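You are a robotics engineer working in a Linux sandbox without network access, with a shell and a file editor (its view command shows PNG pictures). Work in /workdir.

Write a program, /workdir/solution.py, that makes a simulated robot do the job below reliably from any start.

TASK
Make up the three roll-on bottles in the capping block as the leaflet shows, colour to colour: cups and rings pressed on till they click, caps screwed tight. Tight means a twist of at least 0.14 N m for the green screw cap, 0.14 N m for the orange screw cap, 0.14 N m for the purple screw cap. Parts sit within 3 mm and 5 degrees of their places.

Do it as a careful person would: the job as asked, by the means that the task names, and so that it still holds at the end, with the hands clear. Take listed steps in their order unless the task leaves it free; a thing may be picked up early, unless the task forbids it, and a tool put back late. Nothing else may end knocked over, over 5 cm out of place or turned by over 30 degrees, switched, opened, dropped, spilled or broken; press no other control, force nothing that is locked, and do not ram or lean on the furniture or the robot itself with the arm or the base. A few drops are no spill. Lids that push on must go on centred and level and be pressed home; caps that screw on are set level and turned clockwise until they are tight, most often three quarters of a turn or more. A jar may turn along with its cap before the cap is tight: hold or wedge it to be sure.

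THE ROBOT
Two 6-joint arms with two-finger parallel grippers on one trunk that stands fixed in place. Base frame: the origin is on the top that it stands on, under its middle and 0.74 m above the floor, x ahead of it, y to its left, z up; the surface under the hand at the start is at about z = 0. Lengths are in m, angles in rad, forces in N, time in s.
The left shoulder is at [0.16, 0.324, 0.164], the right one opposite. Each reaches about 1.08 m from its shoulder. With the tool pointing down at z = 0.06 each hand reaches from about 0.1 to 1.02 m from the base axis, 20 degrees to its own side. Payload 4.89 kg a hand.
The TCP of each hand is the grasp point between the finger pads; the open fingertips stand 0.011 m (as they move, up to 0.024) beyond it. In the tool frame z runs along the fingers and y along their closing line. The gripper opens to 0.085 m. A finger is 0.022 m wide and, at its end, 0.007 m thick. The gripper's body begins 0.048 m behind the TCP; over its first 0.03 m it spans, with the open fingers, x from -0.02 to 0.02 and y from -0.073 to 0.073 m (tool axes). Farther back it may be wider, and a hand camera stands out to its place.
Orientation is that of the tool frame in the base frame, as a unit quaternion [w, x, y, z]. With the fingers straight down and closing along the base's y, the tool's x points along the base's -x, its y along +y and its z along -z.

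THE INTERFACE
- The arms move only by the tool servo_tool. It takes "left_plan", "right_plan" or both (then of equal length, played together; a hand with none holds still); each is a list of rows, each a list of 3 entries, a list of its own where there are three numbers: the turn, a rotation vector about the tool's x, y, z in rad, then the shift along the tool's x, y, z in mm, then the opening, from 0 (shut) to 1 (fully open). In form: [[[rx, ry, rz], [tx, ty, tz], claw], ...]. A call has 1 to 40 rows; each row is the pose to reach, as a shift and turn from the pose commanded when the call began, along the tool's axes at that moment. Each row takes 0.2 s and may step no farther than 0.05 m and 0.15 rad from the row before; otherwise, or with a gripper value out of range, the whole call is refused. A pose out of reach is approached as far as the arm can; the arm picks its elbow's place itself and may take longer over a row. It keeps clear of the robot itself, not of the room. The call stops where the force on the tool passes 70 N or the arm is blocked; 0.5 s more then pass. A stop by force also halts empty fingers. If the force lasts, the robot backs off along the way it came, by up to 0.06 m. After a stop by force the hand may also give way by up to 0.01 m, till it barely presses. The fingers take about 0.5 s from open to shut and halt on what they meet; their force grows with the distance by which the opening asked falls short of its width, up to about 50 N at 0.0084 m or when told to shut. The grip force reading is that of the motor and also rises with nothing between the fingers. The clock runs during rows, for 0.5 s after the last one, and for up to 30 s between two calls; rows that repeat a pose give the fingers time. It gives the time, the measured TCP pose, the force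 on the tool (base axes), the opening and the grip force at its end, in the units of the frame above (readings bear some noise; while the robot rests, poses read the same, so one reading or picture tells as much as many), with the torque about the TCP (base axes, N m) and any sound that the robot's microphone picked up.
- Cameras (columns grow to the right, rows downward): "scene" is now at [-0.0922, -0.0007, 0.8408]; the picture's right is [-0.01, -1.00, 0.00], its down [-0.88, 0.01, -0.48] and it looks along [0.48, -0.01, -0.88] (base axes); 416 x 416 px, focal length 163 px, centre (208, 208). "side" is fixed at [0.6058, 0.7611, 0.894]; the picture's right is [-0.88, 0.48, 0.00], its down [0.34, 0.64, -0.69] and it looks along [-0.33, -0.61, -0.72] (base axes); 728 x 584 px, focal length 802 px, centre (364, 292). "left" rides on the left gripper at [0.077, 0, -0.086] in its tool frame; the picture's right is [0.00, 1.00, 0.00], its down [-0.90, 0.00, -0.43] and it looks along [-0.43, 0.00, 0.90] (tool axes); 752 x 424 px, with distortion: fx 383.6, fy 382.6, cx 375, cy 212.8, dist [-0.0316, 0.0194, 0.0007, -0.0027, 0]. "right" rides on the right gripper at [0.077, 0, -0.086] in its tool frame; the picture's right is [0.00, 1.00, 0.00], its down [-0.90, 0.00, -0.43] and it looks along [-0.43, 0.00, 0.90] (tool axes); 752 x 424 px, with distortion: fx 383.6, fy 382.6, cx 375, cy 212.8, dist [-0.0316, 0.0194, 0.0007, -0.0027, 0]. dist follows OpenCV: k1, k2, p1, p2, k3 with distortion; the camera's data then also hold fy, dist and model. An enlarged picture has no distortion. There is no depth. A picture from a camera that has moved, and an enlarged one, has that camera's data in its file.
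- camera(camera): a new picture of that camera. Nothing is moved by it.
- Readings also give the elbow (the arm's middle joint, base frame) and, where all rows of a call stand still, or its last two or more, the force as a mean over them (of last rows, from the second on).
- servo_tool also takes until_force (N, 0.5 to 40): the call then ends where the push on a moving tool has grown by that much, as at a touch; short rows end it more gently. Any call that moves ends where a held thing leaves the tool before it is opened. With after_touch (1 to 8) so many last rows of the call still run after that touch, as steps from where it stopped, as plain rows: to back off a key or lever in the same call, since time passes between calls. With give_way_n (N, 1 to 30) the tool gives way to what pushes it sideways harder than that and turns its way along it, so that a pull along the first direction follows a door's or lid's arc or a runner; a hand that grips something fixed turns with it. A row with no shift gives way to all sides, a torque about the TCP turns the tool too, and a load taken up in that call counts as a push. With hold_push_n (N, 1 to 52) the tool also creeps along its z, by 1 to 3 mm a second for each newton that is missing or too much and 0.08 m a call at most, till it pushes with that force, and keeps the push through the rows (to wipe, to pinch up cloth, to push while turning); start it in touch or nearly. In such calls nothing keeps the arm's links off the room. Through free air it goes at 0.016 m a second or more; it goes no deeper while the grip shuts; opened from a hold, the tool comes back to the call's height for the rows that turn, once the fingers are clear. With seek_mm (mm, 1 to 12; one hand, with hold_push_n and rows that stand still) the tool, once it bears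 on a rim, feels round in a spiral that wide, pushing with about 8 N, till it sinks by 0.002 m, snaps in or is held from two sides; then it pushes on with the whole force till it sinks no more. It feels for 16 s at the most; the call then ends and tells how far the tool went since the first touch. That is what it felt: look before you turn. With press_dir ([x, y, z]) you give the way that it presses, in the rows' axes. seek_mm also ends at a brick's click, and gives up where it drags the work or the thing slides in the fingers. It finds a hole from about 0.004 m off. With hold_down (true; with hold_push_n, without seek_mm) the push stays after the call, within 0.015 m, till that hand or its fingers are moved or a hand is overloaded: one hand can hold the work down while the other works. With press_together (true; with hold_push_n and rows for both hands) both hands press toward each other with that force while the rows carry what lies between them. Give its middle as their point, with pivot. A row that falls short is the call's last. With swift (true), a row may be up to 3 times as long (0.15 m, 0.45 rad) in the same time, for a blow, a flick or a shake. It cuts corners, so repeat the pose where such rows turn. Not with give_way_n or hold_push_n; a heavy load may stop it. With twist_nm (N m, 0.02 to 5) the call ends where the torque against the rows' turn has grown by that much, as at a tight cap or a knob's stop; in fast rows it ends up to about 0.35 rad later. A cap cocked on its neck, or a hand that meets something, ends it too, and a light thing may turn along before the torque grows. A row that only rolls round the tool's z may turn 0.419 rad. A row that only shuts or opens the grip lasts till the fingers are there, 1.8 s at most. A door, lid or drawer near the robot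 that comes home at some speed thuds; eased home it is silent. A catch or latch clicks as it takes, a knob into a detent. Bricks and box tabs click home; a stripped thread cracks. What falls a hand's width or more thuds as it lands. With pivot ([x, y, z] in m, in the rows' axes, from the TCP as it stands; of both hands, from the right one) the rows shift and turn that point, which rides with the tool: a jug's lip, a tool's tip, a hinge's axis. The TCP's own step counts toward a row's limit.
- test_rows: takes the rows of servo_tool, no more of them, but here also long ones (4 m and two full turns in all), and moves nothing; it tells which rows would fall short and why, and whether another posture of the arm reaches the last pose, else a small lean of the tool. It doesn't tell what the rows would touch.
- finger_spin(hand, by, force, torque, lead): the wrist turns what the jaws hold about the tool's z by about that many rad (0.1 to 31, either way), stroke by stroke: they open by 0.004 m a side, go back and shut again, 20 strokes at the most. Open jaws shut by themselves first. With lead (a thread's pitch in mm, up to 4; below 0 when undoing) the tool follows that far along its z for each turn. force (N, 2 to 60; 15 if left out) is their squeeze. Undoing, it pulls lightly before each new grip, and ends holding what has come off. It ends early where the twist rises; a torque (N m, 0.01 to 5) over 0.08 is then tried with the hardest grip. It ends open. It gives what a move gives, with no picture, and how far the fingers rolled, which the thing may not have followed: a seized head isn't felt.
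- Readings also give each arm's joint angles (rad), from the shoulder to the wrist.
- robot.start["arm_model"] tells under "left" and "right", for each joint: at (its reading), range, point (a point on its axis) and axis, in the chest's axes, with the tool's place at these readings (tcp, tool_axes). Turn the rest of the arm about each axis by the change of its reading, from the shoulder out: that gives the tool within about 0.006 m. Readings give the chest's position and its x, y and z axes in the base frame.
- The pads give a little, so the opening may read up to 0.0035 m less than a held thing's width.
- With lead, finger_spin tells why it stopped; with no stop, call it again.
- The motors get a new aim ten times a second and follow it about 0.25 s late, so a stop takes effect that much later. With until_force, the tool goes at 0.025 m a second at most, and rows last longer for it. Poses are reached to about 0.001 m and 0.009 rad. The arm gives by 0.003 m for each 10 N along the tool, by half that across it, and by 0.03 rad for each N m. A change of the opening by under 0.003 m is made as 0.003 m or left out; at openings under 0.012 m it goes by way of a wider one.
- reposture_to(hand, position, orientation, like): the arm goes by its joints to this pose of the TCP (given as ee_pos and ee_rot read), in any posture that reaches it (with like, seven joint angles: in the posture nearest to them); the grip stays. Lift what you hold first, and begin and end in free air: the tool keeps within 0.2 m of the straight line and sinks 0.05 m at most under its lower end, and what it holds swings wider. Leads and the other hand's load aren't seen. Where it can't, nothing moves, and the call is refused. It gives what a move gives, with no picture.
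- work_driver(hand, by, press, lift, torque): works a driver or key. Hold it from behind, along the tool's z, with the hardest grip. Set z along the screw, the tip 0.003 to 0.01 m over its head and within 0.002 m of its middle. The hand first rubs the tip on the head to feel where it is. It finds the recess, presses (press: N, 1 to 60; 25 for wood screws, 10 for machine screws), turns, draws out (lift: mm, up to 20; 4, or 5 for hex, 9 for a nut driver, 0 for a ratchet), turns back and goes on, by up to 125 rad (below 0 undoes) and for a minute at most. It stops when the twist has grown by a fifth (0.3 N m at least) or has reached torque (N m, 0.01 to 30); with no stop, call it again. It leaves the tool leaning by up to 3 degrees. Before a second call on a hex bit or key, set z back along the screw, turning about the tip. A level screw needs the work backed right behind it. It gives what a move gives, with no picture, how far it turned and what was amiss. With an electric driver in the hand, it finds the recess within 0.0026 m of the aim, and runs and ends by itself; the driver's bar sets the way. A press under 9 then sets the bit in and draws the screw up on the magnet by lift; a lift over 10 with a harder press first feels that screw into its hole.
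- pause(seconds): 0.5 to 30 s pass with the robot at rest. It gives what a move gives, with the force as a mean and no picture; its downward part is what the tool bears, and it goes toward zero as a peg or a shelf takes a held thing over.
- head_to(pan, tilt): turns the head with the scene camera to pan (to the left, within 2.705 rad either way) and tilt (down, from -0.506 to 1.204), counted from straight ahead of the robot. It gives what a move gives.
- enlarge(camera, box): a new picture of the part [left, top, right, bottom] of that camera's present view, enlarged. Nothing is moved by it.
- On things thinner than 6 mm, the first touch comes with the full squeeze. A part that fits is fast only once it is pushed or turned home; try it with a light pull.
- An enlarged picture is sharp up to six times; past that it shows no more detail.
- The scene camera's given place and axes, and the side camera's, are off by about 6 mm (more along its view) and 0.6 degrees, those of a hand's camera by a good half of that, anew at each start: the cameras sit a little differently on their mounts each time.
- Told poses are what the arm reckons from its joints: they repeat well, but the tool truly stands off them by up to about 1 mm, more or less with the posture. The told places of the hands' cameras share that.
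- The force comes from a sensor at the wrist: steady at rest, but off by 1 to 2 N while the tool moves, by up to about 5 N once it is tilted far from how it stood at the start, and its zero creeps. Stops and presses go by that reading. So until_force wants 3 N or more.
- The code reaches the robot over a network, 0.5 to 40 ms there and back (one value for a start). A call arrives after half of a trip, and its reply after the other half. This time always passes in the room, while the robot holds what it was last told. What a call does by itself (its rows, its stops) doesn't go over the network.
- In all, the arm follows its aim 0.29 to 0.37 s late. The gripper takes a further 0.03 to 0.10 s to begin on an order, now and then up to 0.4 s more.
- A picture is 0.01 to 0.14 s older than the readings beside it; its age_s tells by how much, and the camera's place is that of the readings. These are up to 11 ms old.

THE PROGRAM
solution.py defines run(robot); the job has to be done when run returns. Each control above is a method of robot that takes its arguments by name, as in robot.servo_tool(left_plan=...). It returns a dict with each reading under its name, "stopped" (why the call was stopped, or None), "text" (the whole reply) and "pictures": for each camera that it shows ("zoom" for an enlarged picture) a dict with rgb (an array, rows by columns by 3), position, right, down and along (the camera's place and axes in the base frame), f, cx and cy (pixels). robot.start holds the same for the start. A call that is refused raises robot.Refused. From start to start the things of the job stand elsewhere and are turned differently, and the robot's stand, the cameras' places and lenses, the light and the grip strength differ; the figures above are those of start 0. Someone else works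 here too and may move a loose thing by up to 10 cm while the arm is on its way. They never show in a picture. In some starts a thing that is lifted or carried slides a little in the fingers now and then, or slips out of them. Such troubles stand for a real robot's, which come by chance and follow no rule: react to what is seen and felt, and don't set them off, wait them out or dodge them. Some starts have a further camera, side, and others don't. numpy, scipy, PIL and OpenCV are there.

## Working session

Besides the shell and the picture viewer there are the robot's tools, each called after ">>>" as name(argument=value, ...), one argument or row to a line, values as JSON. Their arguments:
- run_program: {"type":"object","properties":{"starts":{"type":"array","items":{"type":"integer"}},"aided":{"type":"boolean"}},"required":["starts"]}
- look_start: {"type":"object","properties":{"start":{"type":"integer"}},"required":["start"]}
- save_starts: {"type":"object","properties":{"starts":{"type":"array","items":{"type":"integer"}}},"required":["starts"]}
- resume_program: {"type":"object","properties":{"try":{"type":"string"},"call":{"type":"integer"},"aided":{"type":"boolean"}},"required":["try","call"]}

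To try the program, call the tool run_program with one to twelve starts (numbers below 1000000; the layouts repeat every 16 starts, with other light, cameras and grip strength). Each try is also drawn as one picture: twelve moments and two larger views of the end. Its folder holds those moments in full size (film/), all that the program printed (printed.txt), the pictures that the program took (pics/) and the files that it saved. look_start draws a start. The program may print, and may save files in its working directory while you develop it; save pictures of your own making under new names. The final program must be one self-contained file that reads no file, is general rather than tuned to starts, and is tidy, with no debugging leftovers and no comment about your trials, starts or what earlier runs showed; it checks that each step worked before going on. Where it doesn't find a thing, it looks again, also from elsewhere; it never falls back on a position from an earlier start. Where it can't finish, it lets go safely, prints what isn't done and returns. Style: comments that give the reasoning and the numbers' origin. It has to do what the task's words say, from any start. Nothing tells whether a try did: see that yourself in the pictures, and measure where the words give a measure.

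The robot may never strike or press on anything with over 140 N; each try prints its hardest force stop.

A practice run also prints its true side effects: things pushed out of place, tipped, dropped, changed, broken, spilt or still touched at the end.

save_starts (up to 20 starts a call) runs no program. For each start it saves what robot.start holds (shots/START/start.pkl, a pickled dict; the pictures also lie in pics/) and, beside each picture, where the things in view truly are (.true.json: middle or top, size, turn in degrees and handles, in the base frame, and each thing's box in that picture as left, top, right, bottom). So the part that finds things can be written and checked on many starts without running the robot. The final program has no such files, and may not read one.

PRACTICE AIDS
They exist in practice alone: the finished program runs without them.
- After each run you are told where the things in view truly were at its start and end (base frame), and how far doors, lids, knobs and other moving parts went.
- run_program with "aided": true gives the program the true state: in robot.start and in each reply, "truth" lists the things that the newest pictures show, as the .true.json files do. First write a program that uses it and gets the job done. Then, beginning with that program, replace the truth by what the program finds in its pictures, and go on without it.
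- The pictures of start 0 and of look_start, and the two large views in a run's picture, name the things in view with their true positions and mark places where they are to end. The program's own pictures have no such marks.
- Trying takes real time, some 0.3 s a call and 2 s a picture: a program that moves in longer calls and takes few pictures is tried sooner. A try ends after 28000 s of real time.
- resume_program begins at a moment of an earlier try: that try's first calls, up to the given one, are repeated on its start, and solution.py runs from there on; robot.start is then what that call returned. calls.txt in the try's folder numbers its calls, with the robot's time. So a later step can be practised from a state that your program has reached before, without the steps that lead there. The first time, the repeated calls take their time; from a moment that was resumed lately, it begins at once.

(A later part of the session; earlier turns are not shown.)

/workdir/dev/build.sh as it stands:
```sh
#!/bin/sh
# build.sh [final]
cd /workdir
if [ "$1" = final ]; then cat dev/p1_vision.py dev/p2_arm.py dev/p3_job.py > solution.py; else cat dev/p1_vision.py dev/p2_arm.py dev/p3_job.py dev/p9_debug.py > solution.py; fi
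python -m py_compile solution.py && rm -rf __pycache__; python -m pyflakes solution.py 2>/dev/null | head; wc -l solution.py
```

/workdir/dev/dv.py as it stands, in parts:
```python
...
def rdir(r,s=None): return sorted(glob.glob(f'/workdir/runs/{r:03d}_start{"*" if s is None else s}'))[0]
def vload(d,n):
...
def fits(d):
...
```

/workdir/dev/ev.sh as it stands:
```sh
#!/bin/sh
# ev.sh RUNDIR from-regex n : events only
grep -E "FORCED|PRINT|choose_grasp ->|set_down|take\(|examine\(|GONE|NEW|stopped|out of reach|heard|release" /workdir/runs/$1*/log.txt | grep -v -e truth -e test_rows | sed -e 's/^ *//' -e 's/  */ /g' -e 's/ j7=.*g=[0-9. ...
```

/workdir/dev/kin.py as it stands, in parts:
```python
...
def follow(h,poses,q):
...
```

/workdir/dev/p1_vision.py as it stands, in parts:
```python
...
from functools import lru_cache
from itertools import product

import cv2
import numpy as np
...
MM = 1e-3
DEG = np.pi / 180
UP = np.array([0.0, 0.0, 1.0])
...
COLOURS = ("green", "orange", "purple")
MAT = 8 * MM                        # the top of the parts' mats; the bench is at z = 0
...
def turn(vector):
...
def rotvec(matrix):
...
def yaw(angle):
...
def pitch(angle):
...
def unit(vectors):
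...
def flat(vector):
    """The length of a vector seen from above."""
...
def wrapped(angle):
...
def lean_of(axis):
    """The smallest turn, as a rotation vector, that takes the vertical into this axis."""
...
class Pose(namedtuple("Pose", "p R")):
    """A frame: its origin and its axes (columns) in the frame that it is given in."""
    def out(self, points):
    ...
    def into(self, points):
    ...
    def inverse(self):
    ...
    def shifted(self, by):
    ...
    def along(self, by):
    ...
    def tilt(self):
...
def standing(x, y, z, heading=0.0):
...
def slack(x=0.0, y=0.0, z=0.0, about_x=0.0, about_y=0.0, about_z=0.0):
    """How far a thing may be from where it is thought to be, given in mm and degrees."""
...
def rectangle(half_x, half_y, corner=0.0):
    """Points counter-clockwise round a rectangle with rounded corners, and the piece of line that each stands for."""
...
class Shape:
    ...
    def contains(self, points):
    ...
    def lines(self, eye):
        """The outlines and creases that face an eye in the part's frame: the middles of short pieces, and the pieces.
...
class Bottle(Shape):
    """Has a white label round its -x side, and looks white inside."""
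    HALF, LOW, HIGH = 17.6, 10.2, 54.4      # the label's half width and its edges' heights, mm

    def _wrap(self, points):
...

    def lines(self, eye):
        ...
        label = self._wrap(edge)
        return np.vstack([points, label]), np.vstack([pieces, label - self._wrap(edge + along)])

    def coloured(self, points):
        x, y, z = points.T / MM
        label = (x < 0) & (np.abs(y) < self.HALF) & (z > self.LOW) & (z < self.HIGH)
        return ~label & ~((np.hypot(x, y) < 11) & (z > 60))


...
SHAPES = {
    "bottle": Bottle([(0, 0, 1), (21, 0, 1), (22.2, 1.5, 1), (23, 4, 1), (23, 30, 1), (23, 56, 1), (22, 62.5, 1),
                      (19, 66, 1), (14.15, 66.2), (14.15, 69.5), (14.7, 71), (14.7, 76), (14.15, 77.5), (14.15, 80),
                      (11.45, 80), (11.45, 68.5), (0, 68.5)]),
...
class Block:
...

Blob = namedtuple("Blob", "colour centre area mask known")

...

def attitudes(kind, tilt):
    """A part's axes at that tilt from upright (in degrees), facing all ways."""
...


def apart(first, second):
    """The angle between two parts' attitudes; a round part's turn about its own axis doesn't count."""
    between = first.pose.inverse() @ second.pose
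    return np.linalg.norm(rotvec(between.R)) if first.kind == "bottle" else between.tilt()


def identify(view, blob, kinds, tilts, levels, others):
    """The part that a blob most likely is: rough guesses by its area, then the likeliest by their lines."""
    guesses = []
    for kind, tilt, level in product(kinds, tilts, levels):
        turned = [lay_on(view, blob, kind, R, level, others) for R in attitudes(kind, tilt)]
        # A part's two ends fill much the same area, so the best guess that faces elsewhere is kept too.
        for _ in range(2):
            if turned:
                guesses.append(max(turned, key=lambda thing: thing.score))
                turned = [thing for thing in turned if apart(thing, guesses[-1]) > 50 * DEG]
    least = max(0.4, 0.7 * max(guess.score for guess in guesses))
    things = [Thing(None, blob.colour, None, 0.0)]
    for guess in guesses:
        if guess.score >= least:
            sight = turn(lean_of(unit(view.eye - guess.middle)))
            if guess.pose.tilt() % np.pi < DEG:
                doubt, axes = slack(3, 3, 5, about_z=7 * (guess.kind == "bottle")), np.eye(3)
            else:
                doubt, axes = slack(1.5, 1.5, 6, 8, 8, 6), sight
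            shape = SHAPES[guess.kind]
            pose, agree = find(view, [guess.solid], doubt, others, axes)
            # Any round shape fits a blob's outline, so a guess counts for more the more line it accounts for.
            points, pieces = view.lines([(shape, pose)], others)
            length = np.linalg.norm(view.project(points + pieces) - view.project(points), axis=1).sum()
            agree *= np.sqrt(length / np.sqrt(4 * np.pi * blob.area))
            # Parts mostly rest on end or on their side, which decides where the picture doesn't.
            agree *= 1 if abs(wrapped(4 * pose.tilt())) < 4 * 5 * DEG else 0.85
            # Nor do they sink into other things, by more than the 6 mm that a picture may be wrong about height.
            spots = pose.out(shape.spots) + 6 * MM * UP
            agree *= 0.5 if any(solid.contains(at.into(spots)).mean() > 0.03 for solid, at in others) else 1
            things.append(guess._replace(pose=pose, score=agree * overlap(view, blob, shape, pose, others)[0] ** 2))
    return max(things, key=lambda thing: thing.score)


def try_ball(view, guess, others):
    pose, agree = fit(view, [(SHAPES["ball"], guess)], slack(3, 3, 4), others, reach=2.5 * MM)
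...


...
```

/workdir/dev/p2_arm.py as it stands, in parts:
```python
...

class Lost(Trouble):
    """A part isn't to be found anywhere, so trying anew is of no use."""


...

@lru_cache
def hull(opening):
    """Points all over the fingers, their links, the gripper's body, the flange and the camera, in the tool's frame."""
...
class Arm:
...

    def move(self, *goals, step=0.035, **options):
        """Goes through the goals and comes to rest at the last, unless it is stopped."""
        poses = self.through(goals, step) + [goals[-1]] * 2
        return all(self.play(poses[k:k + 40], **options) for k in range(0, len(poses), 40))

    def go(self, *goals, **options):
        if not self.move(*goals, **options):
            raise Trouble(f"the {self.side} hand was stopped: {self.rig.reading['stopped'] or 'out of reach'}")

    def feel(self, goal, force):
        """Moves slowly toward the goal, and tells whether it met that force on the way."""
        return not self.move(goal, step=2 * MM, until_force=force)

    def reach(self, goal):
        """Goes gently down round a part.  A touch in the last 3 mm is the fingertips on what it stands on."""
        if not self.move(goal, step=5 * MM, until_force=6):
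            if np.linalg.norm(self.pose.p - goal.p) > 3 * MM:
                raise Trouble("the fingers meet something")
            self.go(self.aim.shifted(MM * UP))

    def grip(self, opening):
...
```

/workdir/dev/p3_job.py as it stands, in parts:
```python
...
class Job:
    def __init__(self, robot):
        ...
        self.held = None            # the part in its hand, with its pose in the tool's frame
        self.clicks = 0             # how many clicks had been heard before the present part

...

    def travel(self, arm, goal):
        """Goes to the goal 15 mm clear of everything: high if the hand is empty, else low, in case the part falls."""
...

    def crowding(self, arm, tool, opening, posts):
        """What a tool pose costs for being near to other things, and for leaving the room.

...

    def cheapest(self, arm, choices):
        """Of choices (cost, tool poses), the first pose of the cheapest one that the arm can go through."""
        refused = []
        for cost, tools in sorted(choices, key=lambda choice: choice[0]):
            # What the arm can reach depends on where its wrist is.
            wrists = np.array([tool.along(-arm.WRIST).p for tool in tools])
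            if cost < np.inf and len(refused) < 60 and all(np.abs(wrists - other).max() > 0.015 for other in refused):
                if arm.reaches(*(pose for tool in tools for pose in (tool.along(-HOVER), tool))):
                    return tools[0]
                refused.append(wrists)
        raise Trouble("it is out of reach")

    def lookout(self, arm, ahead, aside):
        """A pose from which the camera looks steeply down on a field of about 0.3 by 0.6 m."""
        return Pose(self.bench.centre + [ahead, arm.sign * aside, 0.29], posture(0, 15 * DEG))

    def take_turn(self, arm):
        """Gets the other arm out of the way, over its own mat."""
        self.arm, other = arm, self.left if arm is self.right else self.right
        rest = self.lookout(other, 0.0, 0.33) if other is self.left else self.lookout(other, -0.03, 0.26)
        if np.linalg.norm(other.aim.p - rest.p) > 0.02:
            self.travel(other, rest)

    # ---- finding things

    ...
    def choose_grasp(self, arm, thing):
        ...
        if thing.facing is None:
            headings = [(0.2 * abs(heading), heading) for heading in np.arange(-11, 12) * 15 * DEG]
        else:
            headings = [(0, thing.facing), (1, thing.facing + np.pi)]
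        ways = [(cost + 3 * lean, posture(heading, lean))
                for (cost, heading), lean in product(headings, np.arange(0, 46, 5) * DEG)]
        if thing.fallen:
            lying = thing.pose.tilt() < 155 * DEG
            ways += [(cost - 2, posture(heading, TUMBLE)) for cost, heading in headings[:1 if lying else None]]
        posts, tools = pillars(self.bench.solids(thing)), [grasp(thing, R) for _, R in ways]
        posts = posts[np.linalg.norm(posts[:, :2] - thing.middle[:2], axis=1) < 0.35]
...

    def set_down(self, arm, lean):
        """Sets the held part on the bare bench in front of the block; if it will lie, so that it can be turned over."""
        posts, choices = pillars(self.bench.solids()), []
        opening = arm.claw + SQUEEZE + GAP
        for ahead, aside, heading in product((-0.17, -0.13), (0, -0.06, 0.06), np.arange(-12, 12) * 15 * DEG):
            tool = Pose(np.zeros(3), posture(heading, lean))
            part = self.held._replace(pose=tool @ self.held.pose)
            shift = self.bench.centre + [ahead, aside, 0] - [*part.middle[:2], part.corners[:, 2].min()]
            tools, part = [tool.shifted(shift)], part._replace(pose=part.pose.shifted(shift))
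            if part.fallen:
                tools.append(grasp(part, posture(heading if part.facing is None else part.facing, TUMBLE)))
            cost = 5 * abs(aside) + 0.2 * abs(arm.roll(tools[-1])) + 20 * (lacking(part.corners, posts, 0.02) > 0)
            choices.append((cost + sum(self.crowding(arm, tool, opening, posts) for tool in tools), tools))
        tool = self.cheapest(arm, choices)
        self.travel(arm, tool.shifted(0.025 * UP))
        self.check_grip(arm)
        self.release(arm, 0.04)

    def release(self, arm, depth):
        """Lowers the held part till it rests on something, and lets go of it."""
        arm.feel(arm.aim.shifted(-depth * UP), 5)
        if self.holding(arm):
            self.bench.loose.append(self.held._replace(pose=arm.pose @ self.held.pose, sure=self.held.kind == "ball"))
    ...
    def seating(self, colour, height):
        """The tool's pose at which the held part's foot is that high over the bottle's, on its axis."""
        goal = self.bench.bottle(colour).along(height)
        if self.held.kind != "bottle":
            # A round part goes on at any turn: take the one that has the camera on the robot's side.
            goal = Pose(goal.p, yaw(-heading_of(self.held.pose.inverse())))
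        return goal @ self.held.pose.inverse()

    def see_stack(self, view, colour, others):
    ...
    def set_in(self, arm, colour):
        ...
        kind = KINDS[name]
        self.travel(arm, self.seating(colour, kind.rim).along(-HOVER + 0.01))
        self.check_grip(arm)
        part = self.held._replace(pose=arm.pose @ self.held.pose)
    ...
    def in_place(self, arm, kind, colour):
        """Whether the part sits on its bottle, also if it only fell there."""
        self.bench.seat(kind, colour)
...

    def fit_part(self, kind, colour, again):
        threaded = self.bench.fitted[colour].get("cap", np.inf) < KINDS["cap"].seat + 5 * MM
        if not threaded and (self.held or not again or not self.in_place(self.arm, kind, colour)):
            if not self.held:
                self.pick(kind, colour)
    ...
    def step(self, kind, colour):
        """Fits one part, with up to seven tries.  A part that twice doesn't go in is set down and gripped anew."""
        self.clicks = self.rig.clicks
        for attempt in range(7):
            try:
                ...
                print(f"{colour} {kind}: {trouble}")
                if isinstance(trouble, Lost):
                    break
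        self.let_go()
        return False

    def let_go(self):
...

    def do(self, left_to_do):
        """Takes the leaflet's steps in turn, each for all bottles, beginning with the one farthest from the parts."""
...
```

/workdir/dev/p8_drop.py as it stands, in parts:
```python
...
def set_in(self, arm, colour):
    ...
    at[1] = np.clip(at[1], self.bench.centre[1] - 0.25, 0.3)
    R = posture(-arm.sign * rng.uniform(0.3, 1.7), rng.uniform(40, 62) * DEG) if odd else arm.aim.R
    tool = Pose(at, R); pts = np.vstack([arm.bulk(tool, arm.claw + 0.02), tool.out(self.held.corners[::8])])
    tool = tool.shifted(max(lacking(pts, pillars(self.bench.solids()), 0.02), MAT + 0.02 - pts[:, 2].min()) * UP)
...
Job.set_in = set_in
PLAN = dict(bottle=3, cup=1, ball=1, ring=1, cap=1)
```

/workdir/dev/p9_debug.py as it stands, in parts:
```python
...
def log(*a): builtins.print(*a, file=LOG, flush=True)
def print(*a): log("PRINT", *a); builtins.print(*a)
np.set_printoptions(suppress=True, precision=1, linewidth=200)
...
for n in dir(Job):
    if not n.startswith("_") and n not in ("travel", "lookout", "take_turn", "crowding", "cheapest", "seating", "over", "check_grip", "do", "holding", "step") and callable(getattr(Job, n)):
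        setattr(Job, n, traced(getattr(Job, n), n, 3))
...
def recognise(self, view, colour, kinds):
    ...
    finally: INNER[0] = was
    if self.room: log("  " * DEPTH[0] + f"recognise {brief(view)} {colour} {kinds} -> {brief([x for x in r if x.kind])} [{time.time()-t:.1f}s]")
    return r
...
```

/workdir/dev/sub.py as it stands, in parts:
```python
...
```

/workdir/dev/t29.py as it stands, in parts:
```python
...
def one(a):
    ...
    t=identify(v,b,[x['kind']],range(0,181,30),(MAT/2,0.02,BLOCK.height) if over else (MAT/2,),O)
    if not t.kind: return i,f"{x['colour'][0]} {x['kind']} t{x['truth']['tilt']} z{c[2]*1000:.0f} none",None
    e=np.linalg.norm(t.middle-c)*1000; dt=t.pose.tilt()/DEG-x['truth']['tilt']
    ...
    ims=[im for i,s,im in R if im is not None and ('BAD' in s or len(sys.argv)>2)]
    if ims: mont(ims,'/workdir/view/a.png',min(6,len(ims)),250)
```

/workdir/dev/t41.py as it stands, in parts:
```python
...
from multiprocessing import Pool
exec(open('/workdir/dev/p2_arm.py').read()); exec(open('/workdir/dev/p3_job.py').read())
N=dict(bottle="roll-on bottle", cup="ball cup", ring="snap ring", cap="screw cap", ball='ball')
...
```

>>> run_program(
  starts=[0],
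)

```text
start 0: the program ran to its end; ended at 158 s after 740 calls; force stops 0; side effects: none; picture: runs/022_start0/film.png
truly, at the start (base frame, m): green roll-on bottle middle [0.419, 0.235, 0.048], turned -92.0 degrees; roller ball middle [0.266, 0.348, 0.022], turned 170.0 degrees; orange roll-on bottle middle [0.405, 0.152, 0.048], turned -111.0 degrees; roller ball middle [0.252, 0.264, 0.022], turned 170.0 degrees; purple roll-on bottle middle [0.434, 0.319, 0.048], turned -96.0 degrees; roller ball middle [0.237, 0.181, 0.022], turned 170.0 degrees; green ball cup middle [0.321, 0.166, 0.018], turned -100.0 degrees; green snap ring middle [0.309, -0.415, 0.014], turned -88.0 degrees; green screw cap middle [0.416, -0.327, 0.03], turned -88.0 degrees; orange ball cup middle [0.35, 0.334, 0.018], turned -100.0 degrees; orange snap ring middle [0.303, -0.245, 0.014], turned -88.0 degrees; orange screw cap middle [0.418, -0.412, 0.03], turned -88.0 degrees; purple ball cup middle [0.336, 0.25, 0.018], turned -100.0 degrees; purple snap ring middle [0.306, -0.33, 0.014], turned -88.0 degrees; purple screw cap middle [0.413, -0.242, 0.03], turned -88.0 degrees; leaflet middle [0.607, 0.042, 0.133], turned -91.0 degrees
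truly, at the end (base frame, m): green roll-on bottle middle [0.419, 0.235, 0.048], turned -92.0 degrees; roller ball middle [0.266, 0.348, 0.022], turned 170.0 degrees; orange roll-on bottle middle [0.405, 0.152, 0.048], turned -111.0 degrees; roller ball middle [0.252, 0.264, 0.022], turned 170.0 degrees; purple roll-on bottle middle [0.434, 0.319, 0.048], turned -96.0 degrees; roller ball middle [0.237, 0.181, 0.022], turned 170.0 degrees; green ball cup middle [0.321, 0.166, 0.018], turned -100.0 degrees; green snap ring middle [0.309, -0.415, 0.014], turned -88.0 degrees; green screw cap middle [0.416, -0.327, 0.03], turned -88.0 degrees; orange ball cup middle [0.35, 0.334, 0.018], turned -100.0 degrees; orange snap ring middle [0.303, -0.245, 0.014], turned -88.0 degrees; orange screw cap middle [0.418, -0.412, 0.03], turned -88.0 degrees; purple ball cup middle [0.336, 0.25, 0.018], turned -100.0 degrees; purple snap ring middle [0.306, -0.33, 0.014], turned -88.0 degrees; purple screw cap middle [0.413, -0.242, 0.03], turned -88.0 degrees; parts board middle [0.366, -0.328, 0.004], turned -88.0 degrees
```

```bash
cd /workdir && cat runs/022_start0/map.txt; grep "out of reach" runs/022_start0/log.txt | sed 's/F=.*can//' | cut -c1-200
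```

```text
left 0.17 -0.16 OOOO............B ......BBBOOOOOOOO
left 0.17 -0.10 OOO.............B .......BBBOOOOOO6
left 0.17 -0.05 OOO...........BBB .......BBBB.OO..6
left 0.17  0.00 OOO..........BBBB ........BBB.....6
left 0.17  0.06 OO...........BBBB .BBBBB...B.......
left 0.21 -0.16 OOO.............B .......BOOOOOOOO6
left 0.21 -0.10 OO..............6 ..........OOOOO.6
left 0.21 -0.05 OO.............B. ................6
left 0.21  0.00 OO............BBB .................
left 0.21  0.06 OO...........BBBB ..BBBB...........
left -60 ['.', '.', True, True, True]
left -30 ['.', '.', True, True, True]
left -90 ['O', 'O', False, True, True]
left 75 ['B', 'B', False, True, True]
long way . . True
right 0.17 -0.16 BBBBB............ ........BBBBBBBBB
right 0.17 -0.10 BBBBB............ ......B...BBBBBB.
right 0.17 -0.05 BBBB...........OO .......B...BBBB..
right 0.17  0.00 BBBB...........OO 6.....BBB........
right 0.17  0.06 BBB...........OOO 6..OOOBBBBB......
right 0.21 -0.16 BBBB............. ........BBBBBBBB.
right 0.21 -0.10 BBBB............. ..........BBBBBB.
right 0.21 -0.05 BBBB............O ...........BBBB..
right 0.21  0.00 BBB............OO .................
right 0.21  0.06 6..............OO 6................
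right 60 ['.', '.', True, True, False]
right 30 ['.', '.', True, True, True]
right 90 ['.', '.', True, True, False]
right -75 ['B', 'B', False, True, True]
long way . . True
#10 l t=36/55 n=15 [181.2 -97.3  82.3] h=-89 l=54 j7=-0.21 ': 'row 11 (row 11: the arm would meet the other arm; short by 0.004 m and 0.035 rad)'}
#13 l t=49/63 n=28 [193.2  45.4  82. ] h=72 l=54 j7=1.48 ': "row 24 (row 24: the arm would meet the robot's body; short by 0.003 m and 0.052 rad)"}
#26 r t=99/127 n=9 [179.5 -50.1  70.6] h=60 l=-32 j7=-0.18 ': "row 1 (row 1: the arm would meet the robot's body; short by 0.025 m and 0.0 rad)"}
#32 r t=119/141 n=13 [180.1 -51.3  72.9] h=90 l=-35 j7=-0.93 ': "row 1 (row 1: the arm would meet the robot's body; short by 0.022 m and 0.0 rad)"}
#33 r t=126/145 n=36 [192.6 -48.   79.6] h=-71 l=53 j7=1.44 ': "row 32 (row 32: the arm would meet the robot's body; short by 0.0 m and 0.07 rad)"}
```

```bash
cd /workdir
grep -h "recognise.*'bottle'\] " runs/021_*/log.txt | grep -E "s=0\.[0-4]" | wc -l; grep "recognise.*'bottle'\] " runs/021_*/log.txt | grep -E "s=0\.[0-4]" | sed -E 's/.*021_start([0-9]+).*view([0-9]+) (\w+).*mid=(.*)/\1 \2 \3 \4/' | cut -c1-90 | head -14; cd dev; cat > t43.py <<'E'
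from dv import *
import re
ims=[]
for a in sys.argv[2:]:
    s,n=map(int,a.split(':')); v=vload(rdir(int(sys.argv[1]),s),n); im=cv2.resize(v.rgb[...,::-1].astype(np.uint8),(500,282)); cv2.putText(im,a,(3,14),0,0.5,(0,255,255),1); ims.append(im)
while len(ims)%3: ims.append(ims[0]*0)
cv2.imwrite('/workdir/view/a.png',np.vstack([np.hstack(ims[i:i+3]) for i in range(0,len(ims),3)]))
E
```

```text
8
48 72 purple [347.6 -62.2  49.4] tilt=82 s=0.30>] [265.3s]
48 176 orange [441.1 -17.1  37.1] tilt=146 s=0.21>] [29.7s]
48 268 green [377.3  97.2  18.4] tilt=82 s=0.22>] [172.1s]
48 269 green [376.1  99.6  21.1] tilt=91 s=0.20>] [211.7s]
48 272 green [376.4 100.3  19.9] tilt=89 s=0.20>] [171.5s]
48 277 green [374.9 104.8  26.6] tilt=64 s=0.30>] [41.8s]
48 278 green [376.6  99.2  19.7] tilt=89 s=0.21>] [41.1s]
48 287 green [376.8  99.   19.9] tilt=85 s=0.33>] [49.7s]
```

```bash
cd /workdir/dev && python t43.py 21 48:72 48:176 48:268 48:269 48:278 48:287; grep -A14 -m1 "#269 enlarge" ../runs/021_start48/log.txt | grep "green roll"; grep -A14 -m1 "#72 enlarge" ../runs/021_start48/log.txt | grep "purple roll"
```

```text
      #269    truth green roll-on bottle [0.377, 0.1, 0.021] yaw -95.0 tilt 90 z [-0.006, 0.047]
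      #72    truth purple roll-on bottle [0.346, -0.064, 0.054] yaw -176.0 tilt 77 z [0.021, 0.088]
```

View /workdir/view/a.png

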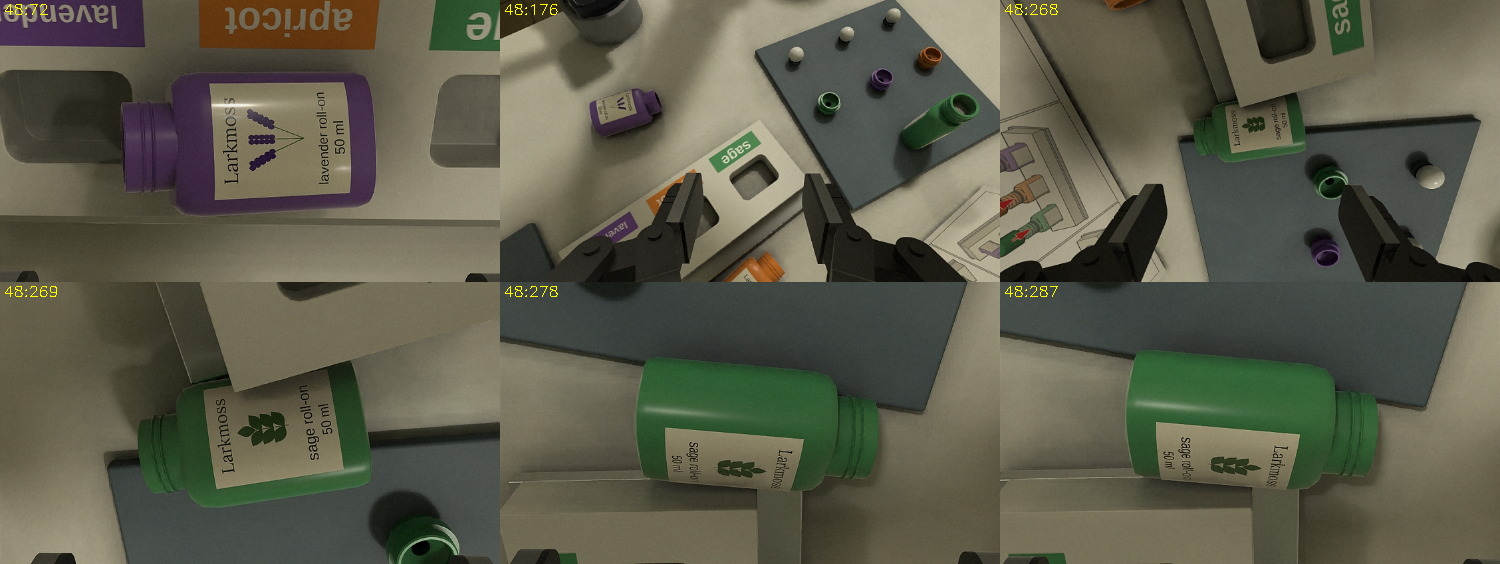

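```bash
cd /workdir/dev && cp p1_vision.py p1_b.py && python - <<'E'
from sub import *
cut('p1_vision.py','def attitudes(','def try_ball(','''def apart(first, second):
    """The angle between two parts' attitudes; a round part's turn about its own axis doesn't count."""
    between = first.pose.inverse() @ second.pose
    return np.linalg.norm(rotvec(between.R)) if first.kind == "bottle" else between.tilt()


def guesses(view, blob, kind, tilt, level, others):
    """The two ways in which a part at that tilt fills a blob best: its two ends fill much the same area."""
    def laid(R, rolls):
        return [lay_on(view, blob, kind, R @ yaw(roll * DEG), level, others)
                for roll in (rolls if kind == "bottle" else [0])]

    things = [thing for heading in range(0, 360, 20 if tilt % 180 else 360)
              for thing in laid(yaw(heading * DEG) @ pitch(tilt * DEG), range(0, 360, 90))]
    for _ in range(2):
        if things:
            best = max(laid(max(things, key=SCORE).pose.R, range(-40, 41, 10)), key=SCORE)
            things = [thing for thing in things if apart(thing, best) > 50 * DEG]
            yield best


def judge(view, blob, guess, others):
    """A guess fitted to the picture's edges, with a score: about 1 if it is clearly right, under 0.2 if it is wrong."""
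    if guess.pose.tilt() % np.pi < DEG:
        doubt, axes = slack(3, 3, 5, about_z=7 * (guess.kind == "bottle")), np.eye(3)
    else:
        doubt, axes = slack(1.5, 1.5, 6, 8, 8, 6), turn(lean_of(unit(view.eye - guess.middle)))
    shape = SHAPES[guess.kind]
    pose, score = find(view, [guess.solid], doubt, others, axes)
    # Any round shape fits a blob's outline, so a guess counts for more the more line it accounts for.
    points, pieces = view.lines([(shape, pose)], others)
    length = np.linalg.norm(view.project(points + pieces) - view.project(points), axis=1).sum()
    score *= np.sqrt(length / np.sqrt(4 * np.pi * blob.area)) * overlap(view, blob, shape, pose, others)[0] ** 2
    # Parts mostly rest on end or on their side, which decides where the picture doesn't.
    score *= 1 if abs(wrapped(4 * pose.tilt())) < 4 * 5 * DEG else 0.85
    # Nor do they sink into other things, by more than the 6 mm that a picture may be wrong about height.
    spots = pose.out(shape.spots) + 6 * MM * UP
    score *= 0.5 if any(solid.contains(at.into(spots)).mean() > 0.03 for solid, at in others) else 1
    return guess._replace(pose=pose, score=score)


def identify(view, blob, kinds, tilts, levels, others):
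    """The part that a blob most likely is: rough guesses by its area, then the likeliest by their lines."""
    rough = [guess for way in product(kinds, tilts, levels) for guess in guesses(view, blob, *way, others)]
    least = max(0.4, 0.8 * max(map(SCORE, rough)))
    best = max((judge(view, blob, guess, others) for guess in rough if guess.score >= least), key=SCORE, default=None)
    return max(best, judge(view, blob, best, others), key=SCORE) if best else rough[0]._replace(score=0.0)


''')
sub('p1_vision.py',('''Blob = namedtuple(''','''SCORE = attrgetter("score")
Blob = namedtuple('''),('from itertools import product\n','from itertools import product\nfrom operator import attrgetter\n'))
sub('t29.py',("if not t.kind:","if not t.score:"))
E
cat > t44.py <<'E'
# identify on logged zooms: run start:view:colour:kind ...
from dv import *
from multiprocessing import Pool
def one(a):
    s,n,c,k=a.split(':'); d=rdir(int(sys.argv[1]),int(s)); v=vload(d,int(n)); T=[t for t in v.picture['truth'] if t['name'].startswith(c) and k in t['name']][0]
    B=Pose(*[o for f in fits(d) for o in f['others'] if o[0]=='block'][0][1]); t0=time.time()
    m=np.zeros(v.rgb.shape[:2],np.uint8); cv2.fillConvexPoly(m,cv2.convexHull(np.round(v.project(B.out(BLOCK.label(dict(green=1,orange=0,purple=-1)[c])+rectangle(.011,.032)[0]))).astype(np.int32)),1)
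    b=max(blobs(v,c,m,3),key=lambda b:b.area); t=identify(v,b,[k],range(0,181,30),(MAT/2,.02,.036),[(BLOCK,B)])
    return f"{a} e{np.linalg.norm(t.middle-T['centre'])*1000:.1f} dt{t.pose.tilt()/DEG-T['tilt']:.0f} s{t.score:.2f} {time.time()-t0:.0f}s"
if __name__=='__main__': print('\n'.join(Pool(2).map(one,sys.argv[2:],1)))
E
python t44.py 21 48:72:purple:bottle 48:269:green:bottle 48:278:green:bottle 48:287:green:bottle; time python t29.py 2
```

```text
48:72:purple:bottle e0.6 dt1 s0.78 41s
48:269:green:bottle e1.0 dt-1 s0.48 40s
48:278:green:bottle e0.9 dt-0 s0.69 29s
48:287:green:bottle e1.1 dt0 s0.71 29s
56 o cap t70 z87: e39 dt-1 s0.17 15s BAD | 71 o cup t14 z20: e2 dt-14 s0.77 7s BAD | 75 p cap t90 z89: e30 dt-5 s0.37 13s BAD
scores [0.17 0.37 0.42 0.55 0.63 0.64 0.66 0.67 0.69 0.7  0.71 0.73 0.74 0.77]
real	3m43.223s
user	7m16.075s
sys	0m4.002s
```

```bash
cd /workdir && W=200 sh dev/ev.sh 021_start58 "FORCED" 26; grep -E "truth purple roll|take\(|measure ->" runs/021_start58/log.txt | head -24 | sed -e 's/^ *//' -e 's/  */ /g' | cut -c1-130 | tail -14; echo; sh dev/ev.sh 021_start51 "FORCED DROP bottle orange" 40 | grep -E "FORCED|take|choose|set_down" | cut -c1-110
```

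```text
FORCED DROP bottle purple u=0.22 odd=True [42.6 28.5]
PRINT purple bottle: forced drop
GONE <purple cup [0. 0.] mid=[357.6 176. 18. ] tilt=0 s=1.08>
NEW <purple bottle [ 8. 88.7] mid=[322.7 204.8 24.1] tilt=91 s=1.06 ?>
examine(left, <purple bottle [ 8. 88.7] mid=[322.7 204.8 24.1] tilt=91 s=1.06 ?>)
choose_grasp -> R(h=-0,lean=0) [6.6s]
NEW <purple bottle [ -7.7 -89.3] mid=[323.2 204.7 25.4] tilt=90 s=0.95 ?>
NEW <purple cup [-1.8 -2.7] mid=[352.8 148.8 17.3] tilt=3 s=0.84 ?>
take(left, <purple bottle [ -7.8 -89.6] mid=[323.5 204.7 25.1] tilt=90 s=0.89>)
choose_grasp -> R(h=-5,lean=0) [12.0s]
set_down(left, -5.008e-05)
release(left, 0.04)
#89 l t=200/372 n=23 [179.8 -84.4 27.9] h=-105 l=0 uf5 {row 15 (left hand): touch
examine(left, <purple bottle [ 86.7 -23.2] mid=[ 175.4 -100.9 16.9] tilt=90 s=0.89 ?>)
choose_grasp -> R(h=-0,lean=0) [7.6s]
NEW <purple bottle [ 86.4 -23.6] mid=[ 174.7 -101. 17.1] tilt=90 s=0.91 ?>
take(left, <purple bottle [-86.3 22.9] mid=[ 174.9 -100.7 16. ] tilt=89 s=0.83>)
choose_grasp -> R(h=75,lean=55) [14.3s]
set_down(left, -0.5961)
release(left, 0.04)
#107 l t=281/542 n=23 [210.8 -92.4 70.5] h=-60 l=-34 uf5 {row 16 (left hand): touch
examine(left, <purple bottle [0.4 0.2] mid=[ 215.7 -100.8 40. ] tilt=0 s=0.83 ?>)
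choose_grasp -> R(h=-0,lean=0) [6.4s]
NEW <purple bottle [-0. -0.] mid=[ 214.7 -100.9 39.7] tilt=0 s=0.95 ?>
take(left, <purple bottle [ 0. -0.] mid=[ 214.5 -101. 40.3] tilt=0 s=0.98>)
choose_grasp -> R(h=-60,lean=0) [12.1s]
#53 truth purple roll-on bottle [0.324, 0.204, 0.025] yaw -95.0 tilt 90 z [0.008, 0.041]
#54 truth purple roll-on bottle [0.324, 0.204, 0.025] yaw -95.0 tilt 90 z [0.008, 0.041]
measure -> <purple bottle [363.3 201.2 25.1] h=-128.4 lean=[ -7.8 -89.6] mid=[323.4 204.7 25.1] tilt=90 s=0.89> [2.6s]
#57 truth purple roll-on bottle [0.324, 0.204, 0.025] yaw -95.0 tilt 90 z [0.008, 0.041]
measure -> <purple bottle [363.5 201.2 25.2] h=-22.2 lean=[ 7.8 89.3] mid=[323.6 204.6 24.9] tilt=90 s=0.89> [2.2s]
#94 truth purple roll-on bottle [0.175, -0.101, 0.017] yaw 165.0 tilt 90 z [0.0, 0.033]
#95 truth purple roll-on bottle [0.175, -0.101, 0.017] yaw 165.0 tilt 90 z [0.0, 0.033]
take(left, <purple bottle [ 164.6 -139.4 15.5] h=99.9 lean=[-86.3 22.9] mid=[ 174.9 -100.7 16. ] tilt=89 s=0.83>)
#98 truth purple roll-on bottle [0.175, -0.101, 0.017] yaw 165.0 tilt 90 z [0.0, 0.033]
#99 truth purple roll-on bottle [0.175, -0.101, 0.017] yaw 165.0 tilt 90 z [0.0, 0.033]
measure -> <purple bottle [ 164.7 -140.2 16.4] h=-7.8 lean=[-86.9 23.2] mid=[ 175. -101.6 16.4] tilt=90 s=0.83> [2.4s]
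#102 truth purple roll-on bottle [0.175, -0.101, 0.017] yaw 165.0 tilt 90 z [0.0, 0.033]
measure -> <purple bottle [ 164.7 -140. 16.6] h=-5.6 lean=[-87. 22.7] mid=[ 174.8 -101.3 16.6] tilt=90 s=0.83> [1.9s]
#113 truth purple roll-on bottle [0.215, -0.101, 0.04] yaw 30.0 tilt 0 z [0.0, 0.08]

FORCED DROP bottle orange u=0.86 odd=True [22.3 35.1]
choose_grasp -> R(h=-0,lean=0) [6.6s]
take(left, <orange bottle [48.2 75.5] mid=[362. 29.3 52.3] tilt=90 s=0.67>)
choose_grasp -> R(h=-33,lean=0) [13.8s]
set_down(left, 0.001109)
choose_grasp -> R(h=-0,lean=0) [4.9s]
take(left, <orange bottle [-89. -1.3] mid=[174.6 60.2 17.7] tilt=91 s=1.00>)
choose_grasp -> R(h=-89,lean=55) [16.2s]
set_down(left, -0.6106)
choose_grasp -> R(h=-0,lean=0) [4.8s]
take(left, <orange bottle [-0. -0.] mid=[175.3 -1.2 40.4] tilt=0 s=1.21>)
choose_grasp -> R(h=-60,lean=0) [9.3s]
take(left, <green bottle [-0. -0.] mid=[413.3 321.6 48. ] tilt=0 s=0.73>)
choose_grasp -> R(h=8,lean=0) [0.9s]
FORCED DROP bottle green u=0.82 odd=False [-0.1 0.1]
choose_grasp -> R(h=-0,lean=0) [5.0s]
take(left, <green bottle [-0. -0.] mid=[357.6 123. 75.8] tilt=0 s=0.97>)
choose_grasp -> R(h=7,lean=0) [14.3s]
take(left, <purple cup [0. 0.] mid=[328.9 322.2 18. ] tilt=0 s=0.94>)
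choose_grasp -> R(h=-0,lean=0) [4.5s]
```

```bash
cd /workdir && grep -A60 "#107 " runs/021_start58/log.txt | grep -v truth | grep -E "recognise|find|take\(|enlarge|camera" | sed -e 's/^ *//' -e 's/  */ /g' | cut -c1-170 | head -14; cd dev; python t43.py 21 58:112 58:113 58:117
```

```text
#112 camera left
recognise view112 purple ['bottle'] -> [<purple bottle [ 214.7 -100.9 -0.3] h=-59.3 lean=[-0. -0.] mid=[ 214.7 -100.9 39.7] tilt=0 s=0.95>] [50.9s]
#113 enlarge left
recognise view113 purple ['bottle'] -> [<purple bottle [ 214.5 -101. 0.3] h=-59.7 lean=[ 0. -0.] mid=[ 214.5 -101. 40.3] tilt=0 s=0.98>] [58.5s]
take(left, <purple bottle [ 214.5 -101. 0.3] h=-59.7 lean=[ 0. -0.] mid=[ 214.5 -101. 40.3] tilt=0 s=0.98>)
#116 camera left
#117 enlarge left
find view117 ['bottle'] -> fit([ 214.6 -100.3 0.4] h=-59.6 lean=[-0. -0.] agree=0.70) moved [0.1 0.7 0.1] [1.1s]
#120 enlarge left
```

View /workdir/view/a.png

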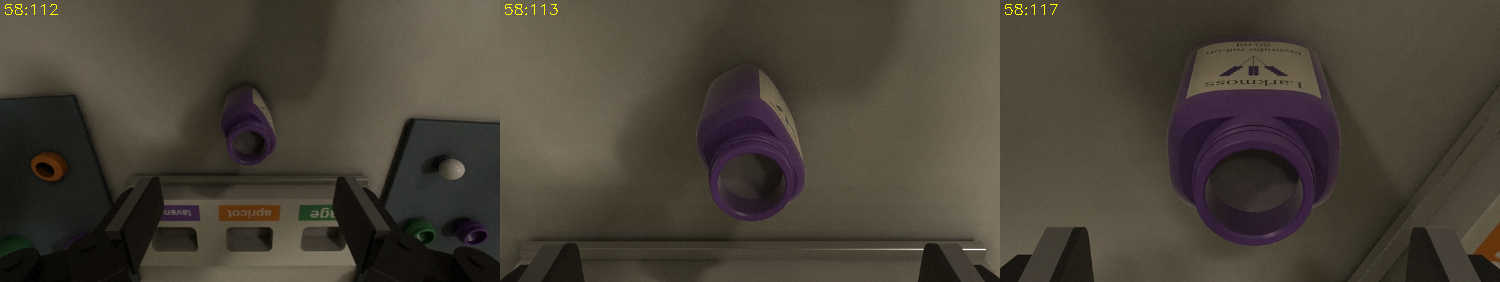

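```bash
cd /workdir/dev && python - <<'E'
from sub import *
sub('p1_vision.py',
('"""Has a white label round its -x side, and looks white inside."""','"""Has the same white label on both broad faces, and looks white inside."""'),
('''        return np.vstack([points, label]), np.vstack([pieces, label - self._wrap(edge + along)])
''','''        run, back = label - self._wrap(edge + along), [-1, -1, 1]
        return np.vstack([points, label, label * back]), np.vstack([pieces, run, run * back])
'''),
('label = (x < 0) & (np.abs(y)','label = (np.abs(y)'),
('''def apart(first, second):
    """The angle between two parts' attitudes; a round part's turn about its own axis doesn't count."""
    between = first.pose.inverse() @ second.pose
    return np.linalg.norm(rotvec(between.R)) if first.kind == "bottle" else between.tilt()


''',''),
('range(0, 360, 90))]','(0, 90))]'),
('if apart(thing, best) > 50 * DEG]','if (best.pose.inverse() @ thing.pose).tilt() > 50 * DEG]'))

sub('p2_arm.py',
('''class Lost(Trouble):''','''class Blocked(Trouble):
    """The hand can't get to a pose, so the next try has to be made in another way."""


class Lost(Trouble):'''))
cut('p2_arm.py','    def move(self','    def feel(','''    def move(self, *goals, step=0.035, **options):
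        """Goes through the goals and comes to rest at the last, unless it is stopped."""
        start, poses = self.aim, self.through(goals, step) + [goals[-1]] * 2
        if all(self.play(poses[k:k + 40], **options) for k in range(0, len(poses), 40)):
            return True
        if not self.rig.reading["stopped"]:
            # It has run out of reach or come too near to the robot itself.  The one sure way out is the way it came.
            passed = poses[:np.argmin([distance(self.aim, pose) for pose in poses])]
            back = self.through(passed[::-1] + [start], step)
            all(self.play(back[k:k + 40]) for k in range(0, len(back), 40))
        return False

    def go(self, *goals, **options):
        if not self.move(*goals, **options):
            why = self.rig.reading["stopped"]
            if "left the tool" in str(why):
                raise Trouble("it has slipped out of the fingers")
            raise Blocked(f"the {self.side} hand doesn't get there: {why or 'it is out of reach'}")

''')
sub('p2_arm.py',('raise Trouble("the fingers meet something")','raise Blocked("the fingers meet something")'),
('''@lru_cache
def hull''','''def distance(first, second):
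    """How far two tool poses differ; a radian counts as 0.1 m."""
    return np.linalg.norm(first.p - second.p) + 0.1 * np.linalg.norm(rotvec(first.R.T @ second.R))


@lru_cache
def hull'''))

cut('p3_job.py','    def travel(self','    def crowding(','''    def travel(self, arm, *goals):
        """Goes through the goals 15 mm clear of everything: high if the hand is empty, else low, lest the part fall far."""
        posts, path = pillars(self.bench.solids()), [arm.aim, *arm.through(goals, 0.03)]
        loaded, heights = self.held and arm is self.arm, []
        cruise = 0.0 if loaded else min(max(arm.aim.p[2], goals[-1].p[2]), 0.3)
        for pose in path:
            points = arm.bulk(pose, arm.claw)
            if loaded:
                points = np.vstack([points, pose.out(self.held.corners[::8])])
            rise = max(0.0, lacking(points, posts, 15 * MM), MAT + 15 * MM - points[:, 2].min())
            heights.append(max(pose.p[2] + rise, cruise))
        heights = maximum_filter1d(heights, 3)
        heights = np.minimum(np.maximum.accumulate(heights), np.maximum.accumulate(heights[::-1])[::-1])
        arm.go(*(pose.shifted((height - pose.p[2]) * UP) for pose, height in zip(path, heights)), goals[-1])

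    def lane(self, arm, goal):
        """Poses that take a bottle low along the block to beside its pocket: should it fall, it lands upright."""
        block, middle = self.bench.block, self.held._replace(pose=arm.aim @ self.held.pose).middle
        x, y, _ = block.into(middle)
        if abs(x) < BLOCK.HALF[0] and abs(y) < BLOCK.HALF[1]:
            return []
        # With 37 mm from the block's side to the bottle's middle, it clears the block by more than 15 mm.
        ahead, (_, end, _) = np.copysign(BLOCK.HALF[0] + 0.037, x), block.into(goal.p)
        level = arm.aim.p[2] - block.p[2]
        return [Pose(block.out(np.array([ahead, along, level])), goal.R) for along in (np.clip(y, -0.17, 0.17), end)]

''')
cut('p3_job.py','    def cheapest(self','    def lookout(','''    def cheapest(self, arm, choices):
        """Of choices (cost, tool poses), the first pose of the cheapest one that the arm can go through."""
        def price(choice):
            return choice[0] + 3 * sum(max(0.0, 1 - distance(choice[1][0], tool) / 0.08) for tool in self.blocked)

        refused = []
        for cost, tools in sorted(choices, key=price):
            # What the arm can reach depends on where its wrist is.
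            wrists = np.array([tool.along(-arm.WRIST).p for tool in tools])
            if cost < np.inf and len(refused) < 60 and all(np.abs(wrists - other).max() > 0.015 for other in refused):
                if arm.reaches(*(pose for tool in tools for pose in (tool.along(-HOVER), tool))):
                    self.chosen = tools[0]
                    return self.chosen
                refused.append(wrists)
        raise Trouble("it is out of reach")

''')
cut('p3_job.py','    def take_turn(self','    # ---- finding things','''    def take_turn(self, arm):
        """Gets the other arm out of the way: high over its own mat, but short of the wall on the right."""
        self.arm, other = arm, self.left if arm is self.right else self.right
        rest = self.lookout(other, -0.03, 0.33 if other is self.left else 0.26).shifted(0.2 * UP)
        if np.linalg.norm(other.aim.p - rest.p) > 0.02:
            self.travel(other, rest.shifted(-0.2 * UP), rest)

''')
sub('p3_job.py',
('''        self.clicks = 0             # how many''','''        self.chosen = None          # the tool pose last chosen for gripping or setting down
        self.blocked = []           # those that the hand didn't get to
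        self.clicks = 0             # how many'''),
('''            headings = [(0.2 * abs(heading), heading) for heading in np.arange(-11, 12) * 15 * DEG]
        else:
            headings = [(0, thing.facing), (1, thing.facing + np.pi)]
        ways = [(cost + 3 * lean, posture(heading, lean))
                for (cost, heading), lean in product(headings, np.arange(0, 46, 5) * DEG)]
        if thing.fallen:
            lying = thing.pose.tilt() < 155 * DEG
            ways += [(cost - 2, posture(heading, TUMBLE)) for cost, heading in headings[:1 if lying else None]]
''','''            headings = np.arange(-11, 12) * 15 * DEG
        else:
            headings = wrapped(thing.facing + np.array([0, np.pi]))
        ways = [(0.2 * abs(heading) + 3 * lean, posture(heading, lean))
                for heading, lean in product(headings, np.arange(0, 46, 5) * DEG)]
        if thing.fallen:
            lying = thing.pose.tilt() < 155 * DEG
            ways += [(0.2 * abs(heading) - 2, posture(heading, TUMBLE)) for heading in headings[:1 if lying else None]]
'''))
cut('p3_job.py','    def set_down(self','    def release(','''    def set_down(self, arm, lean):
        """Sets the held part on the bare bench in front of the block; if it will lie, so that it can be turned over.

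        A leaning hand has most room midway between the arms, with its wrist ahead and a little toward the other arm.
        """
        posts, choices = pillars(self.bench.solids()), []
        opening = arm.claw + SQUEEZE + GAP
        for ahead, aside, heading in product((-0.135, -0.17), (-0.07, -0.035, 0, 0.035, 0.07), range(-180, 180, 15)):
            tool, spot = Pose(np.zeros(3), posture(heading * DEG, lean)), self.bench.centre + [ahead, aside, 0]
            part = self.held._replace(pose=tool @ self.held.pose)
            shift = spot - [*part.middle[:2], part.corners[:, 2].min()]
            tools, part = [tool.shifted(shift)], part._replace(pose=part.pose.shifted(shift))
            if part.fallen:
                tools.append(grasp(part, posture(heading * DEG if part.facing is None else part.facing, TUMBLE)))
            cost = 10 * (abs(spot[1]) - ahead) + abs(wrapped(heading_of(tools[-1]) + arm.sign * 30 * DEG))
            cost += 20 * (lacking(part.corners, posts, 0.02) > 0)
            choices.append((cost + sum(self.crowding(arm, tool, opening, posts) for tool in tools), tools))
        self.travel(arm, self.cheapest(arm, choices).shifted(0.025 * UP))
        self.check_grip(arm)
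        self.release(arm, 0.04)

''')
sub('p3_job.py',
('''        goal = self.bench.bottle(colour).along(height)
        if self.held.kind != "bottle":
            # A round part goes on at any turn: take the one that has the camera on the robot's side.
            goal = Pose(goal.p, yaw(-heading_of(self.held.pose.inverse())))
        return goal @ self.held.pose.inverse()
''','''        # A round part goes on at any turn and a bottle at two: take the one that has the camera on the robot's side.
        by = -heading_of(self.held.pose.inverse())
        by = np.pi * round(by / np.pi) if self.held.kind == "bottle" else by - self.bench.bottle(colour).heading()
        return self.bench.bottle(colour) @ standing(0, 0, height, by) @ self.held.pose.inverse()
'''),
('''        self.travel(arm, self.seating(colour, kind.rim).along(-HOVER + 0.01))
''','''        hover = self.seating(colour, kind.rim).along(-HOVER + 0.01)
        self.travel(arm, *(self.lane(arm, hover) if name == "bottle" else []), hover)
'''),
('''        if not threaded and (self.held or not again or not self.in_place(self.arm, kind, colour)):
''','''        if not threaded and not (again and not self.held and self.fell_in_place(kind, colour)):
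'''),
('''    def fit_part(self''','''    def fell_in_place(self, kind, colour):
        """After a trouble: whether the part is on its bottle after all, unless it has been seen elsewhere."""
        thing = self.bench.matching(kind, colour)
        if thing and kind != "ball":
            if flat(thing.middle - self.bench.pocket(colour).p) > 0.05:
                return False
            self.bench.forget(thing)
        return self.in_place(self.arm, kind, colour)

    def fit_part(self'''),
('"""Whether the part sits on its bottle, also if it only fell there."""','"""Whether the part sits on its bottle."""'),
('''        self.clicks = self.rig.clicks
        for attempt''','''        self.clicks, self.blocked = self.rig.clicks, []
        for attempt'''),
('''                if isinstance(trouble, Lost):
                    break
''','''                if isinstance(trouble, Lost):
                    break
                if isinstance(trouble, Blocked) and self.chosen:
                    self.blocked.append(self.chosen)
'''))
cut('p3_job.py','    def do(self',None,'''    def in_order(self, kind, colours):
        """Bottles from the near end of their row, so that none passes over another; the rest from the far pocket."""
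        bench = self.bench
        if kind == "bottle":
            far = {thing.colour: flat(thing.middle - bench.block.p) for thing in bench.loose if thing.kind == kind}
            return sorted(colours, key=lambda colour: far.get(colour, np.inf))
        return sorted(colours, key=bench.slots.get, reverse=kind in ("ring", "cap"))

    def do(self, left_to_do):
        """Takes the leaflet's steps in turn, each for all bottles that have got that far."""
        self.prepare()
        for kind in KINDS:
            for colour in self.in_order(kind, [colour for colour in COLOURS if left_to_do[colour][0] == kind]):
                if self.step(kind, colour):
                    left_to_do[colour].remove(kind)

    def stand_clear(self):
        for arm in (self.left, self.right):
            arm.move(arm.aim.shifted(max(0.0, 0.3 - arm.aim.p[2]) * UP))


def run(robot):
    job, left_to_do = Job(robot), {colour: list(KINDS) for colour in COLOURS}
    for action in (lambda: job.do(left_to_do), job.stand_clear):
        try:
            action()
        except Trouble as trouble:
            print("Stopped:", trouble)
    for colour, kinds in left_to_do.items():
        print(f"{colour}: " + ("not done: " + ", ".join(kinds) if kinds else "done"))
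''')
sub('p9_debug.py',('def print(*a): log("PRINT", *a); builtins.print(*a)','''SAID = []
def print(*a):
    log("PRINT", *a); s = " ".join(map(str, a))[:70]
    if s not in SAID and "forced" not in s: builtins.print(s)
    SAID.append(s)'''),('"holding", "step")','"holding", "step", "lane", "in_order")'),('if x.kind])','if x.score])'))
sub('p8_drop.py',('PLAN = dict(bottle=3, cup=1, ball=1, ring=1, cap=1)','PLAN = dict(bottle=3, cup=1, ring=1, cap=1)'),
('''    tool = Pose(at, R); pts''','''    if kind == "bottle": at[0] = rng.uniform(0.36, 0.44); at[1] = self.bench.centre[1] + rng.uniform(-0.1, 0.24)
    tool = Pose(at, R); pts'''),
('rng.uniform(0.3, 1.7), rng.uniform(40, 62)','rng.uniform(0.3, 1.4), rng.uniform(35, 55)'))
E
cd .. && sh dev/build.sh && cd dev && python t41.py 020 && python t29.py 2 17 30 32 18 31
```

```text
1715 solution.py
020_start35 views 2 found 15 minscore 0.34 maxerr 4.4
020_start38 views 2 found 14 minscore 0.55 maxerr 4.1
020_start39 views 4 found 14 minscore 0.49 maxerr 4.7
020_start41 views 2 found 15 minscore 0.55 maxerr 3.2
020_start42 views 2 found 15 minscore 0.53 maxerr 5.8
020_start44 views 4 found 14 minscore 0.52 maxerr 4.5

scores [0.63 0.67 0.97 1.23 1.24]
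```

```bash
cd /workdir/dev && python - <<'E'
from sub import *
cut('p2_arm.py','    def move(self','    def go(','''    def follow(self, poses, **options):
        return all(self.play(poses[k:k + 40], **options) for k in range(0, len(poses), 40))

    def move(self, *goals, step=0.035, **options):
        """Goes through the goals and comes to rest at the last, unless it is stopped."""
        start, poses = self.aim, self.through(goals, step) + [goals[-1]] * 2
        arrived = self.follow(poses, **options)
        if not arrived and not self.rig.reading["stopped"]:
            # It has run out of reach or come too near to the robot itself.  The one sure way out is the way it came.
            passed = poses[:np.argmin([distance(self.aim, pose) for pose in poses])]
            self.follow(self.through(passed[::-1] + [start], step))
        return arrived

''')
E
cd .. && sh dev/build.sh && cat dev/p8_drop.py >> solution.py
```

```text
1716 solution.py
```

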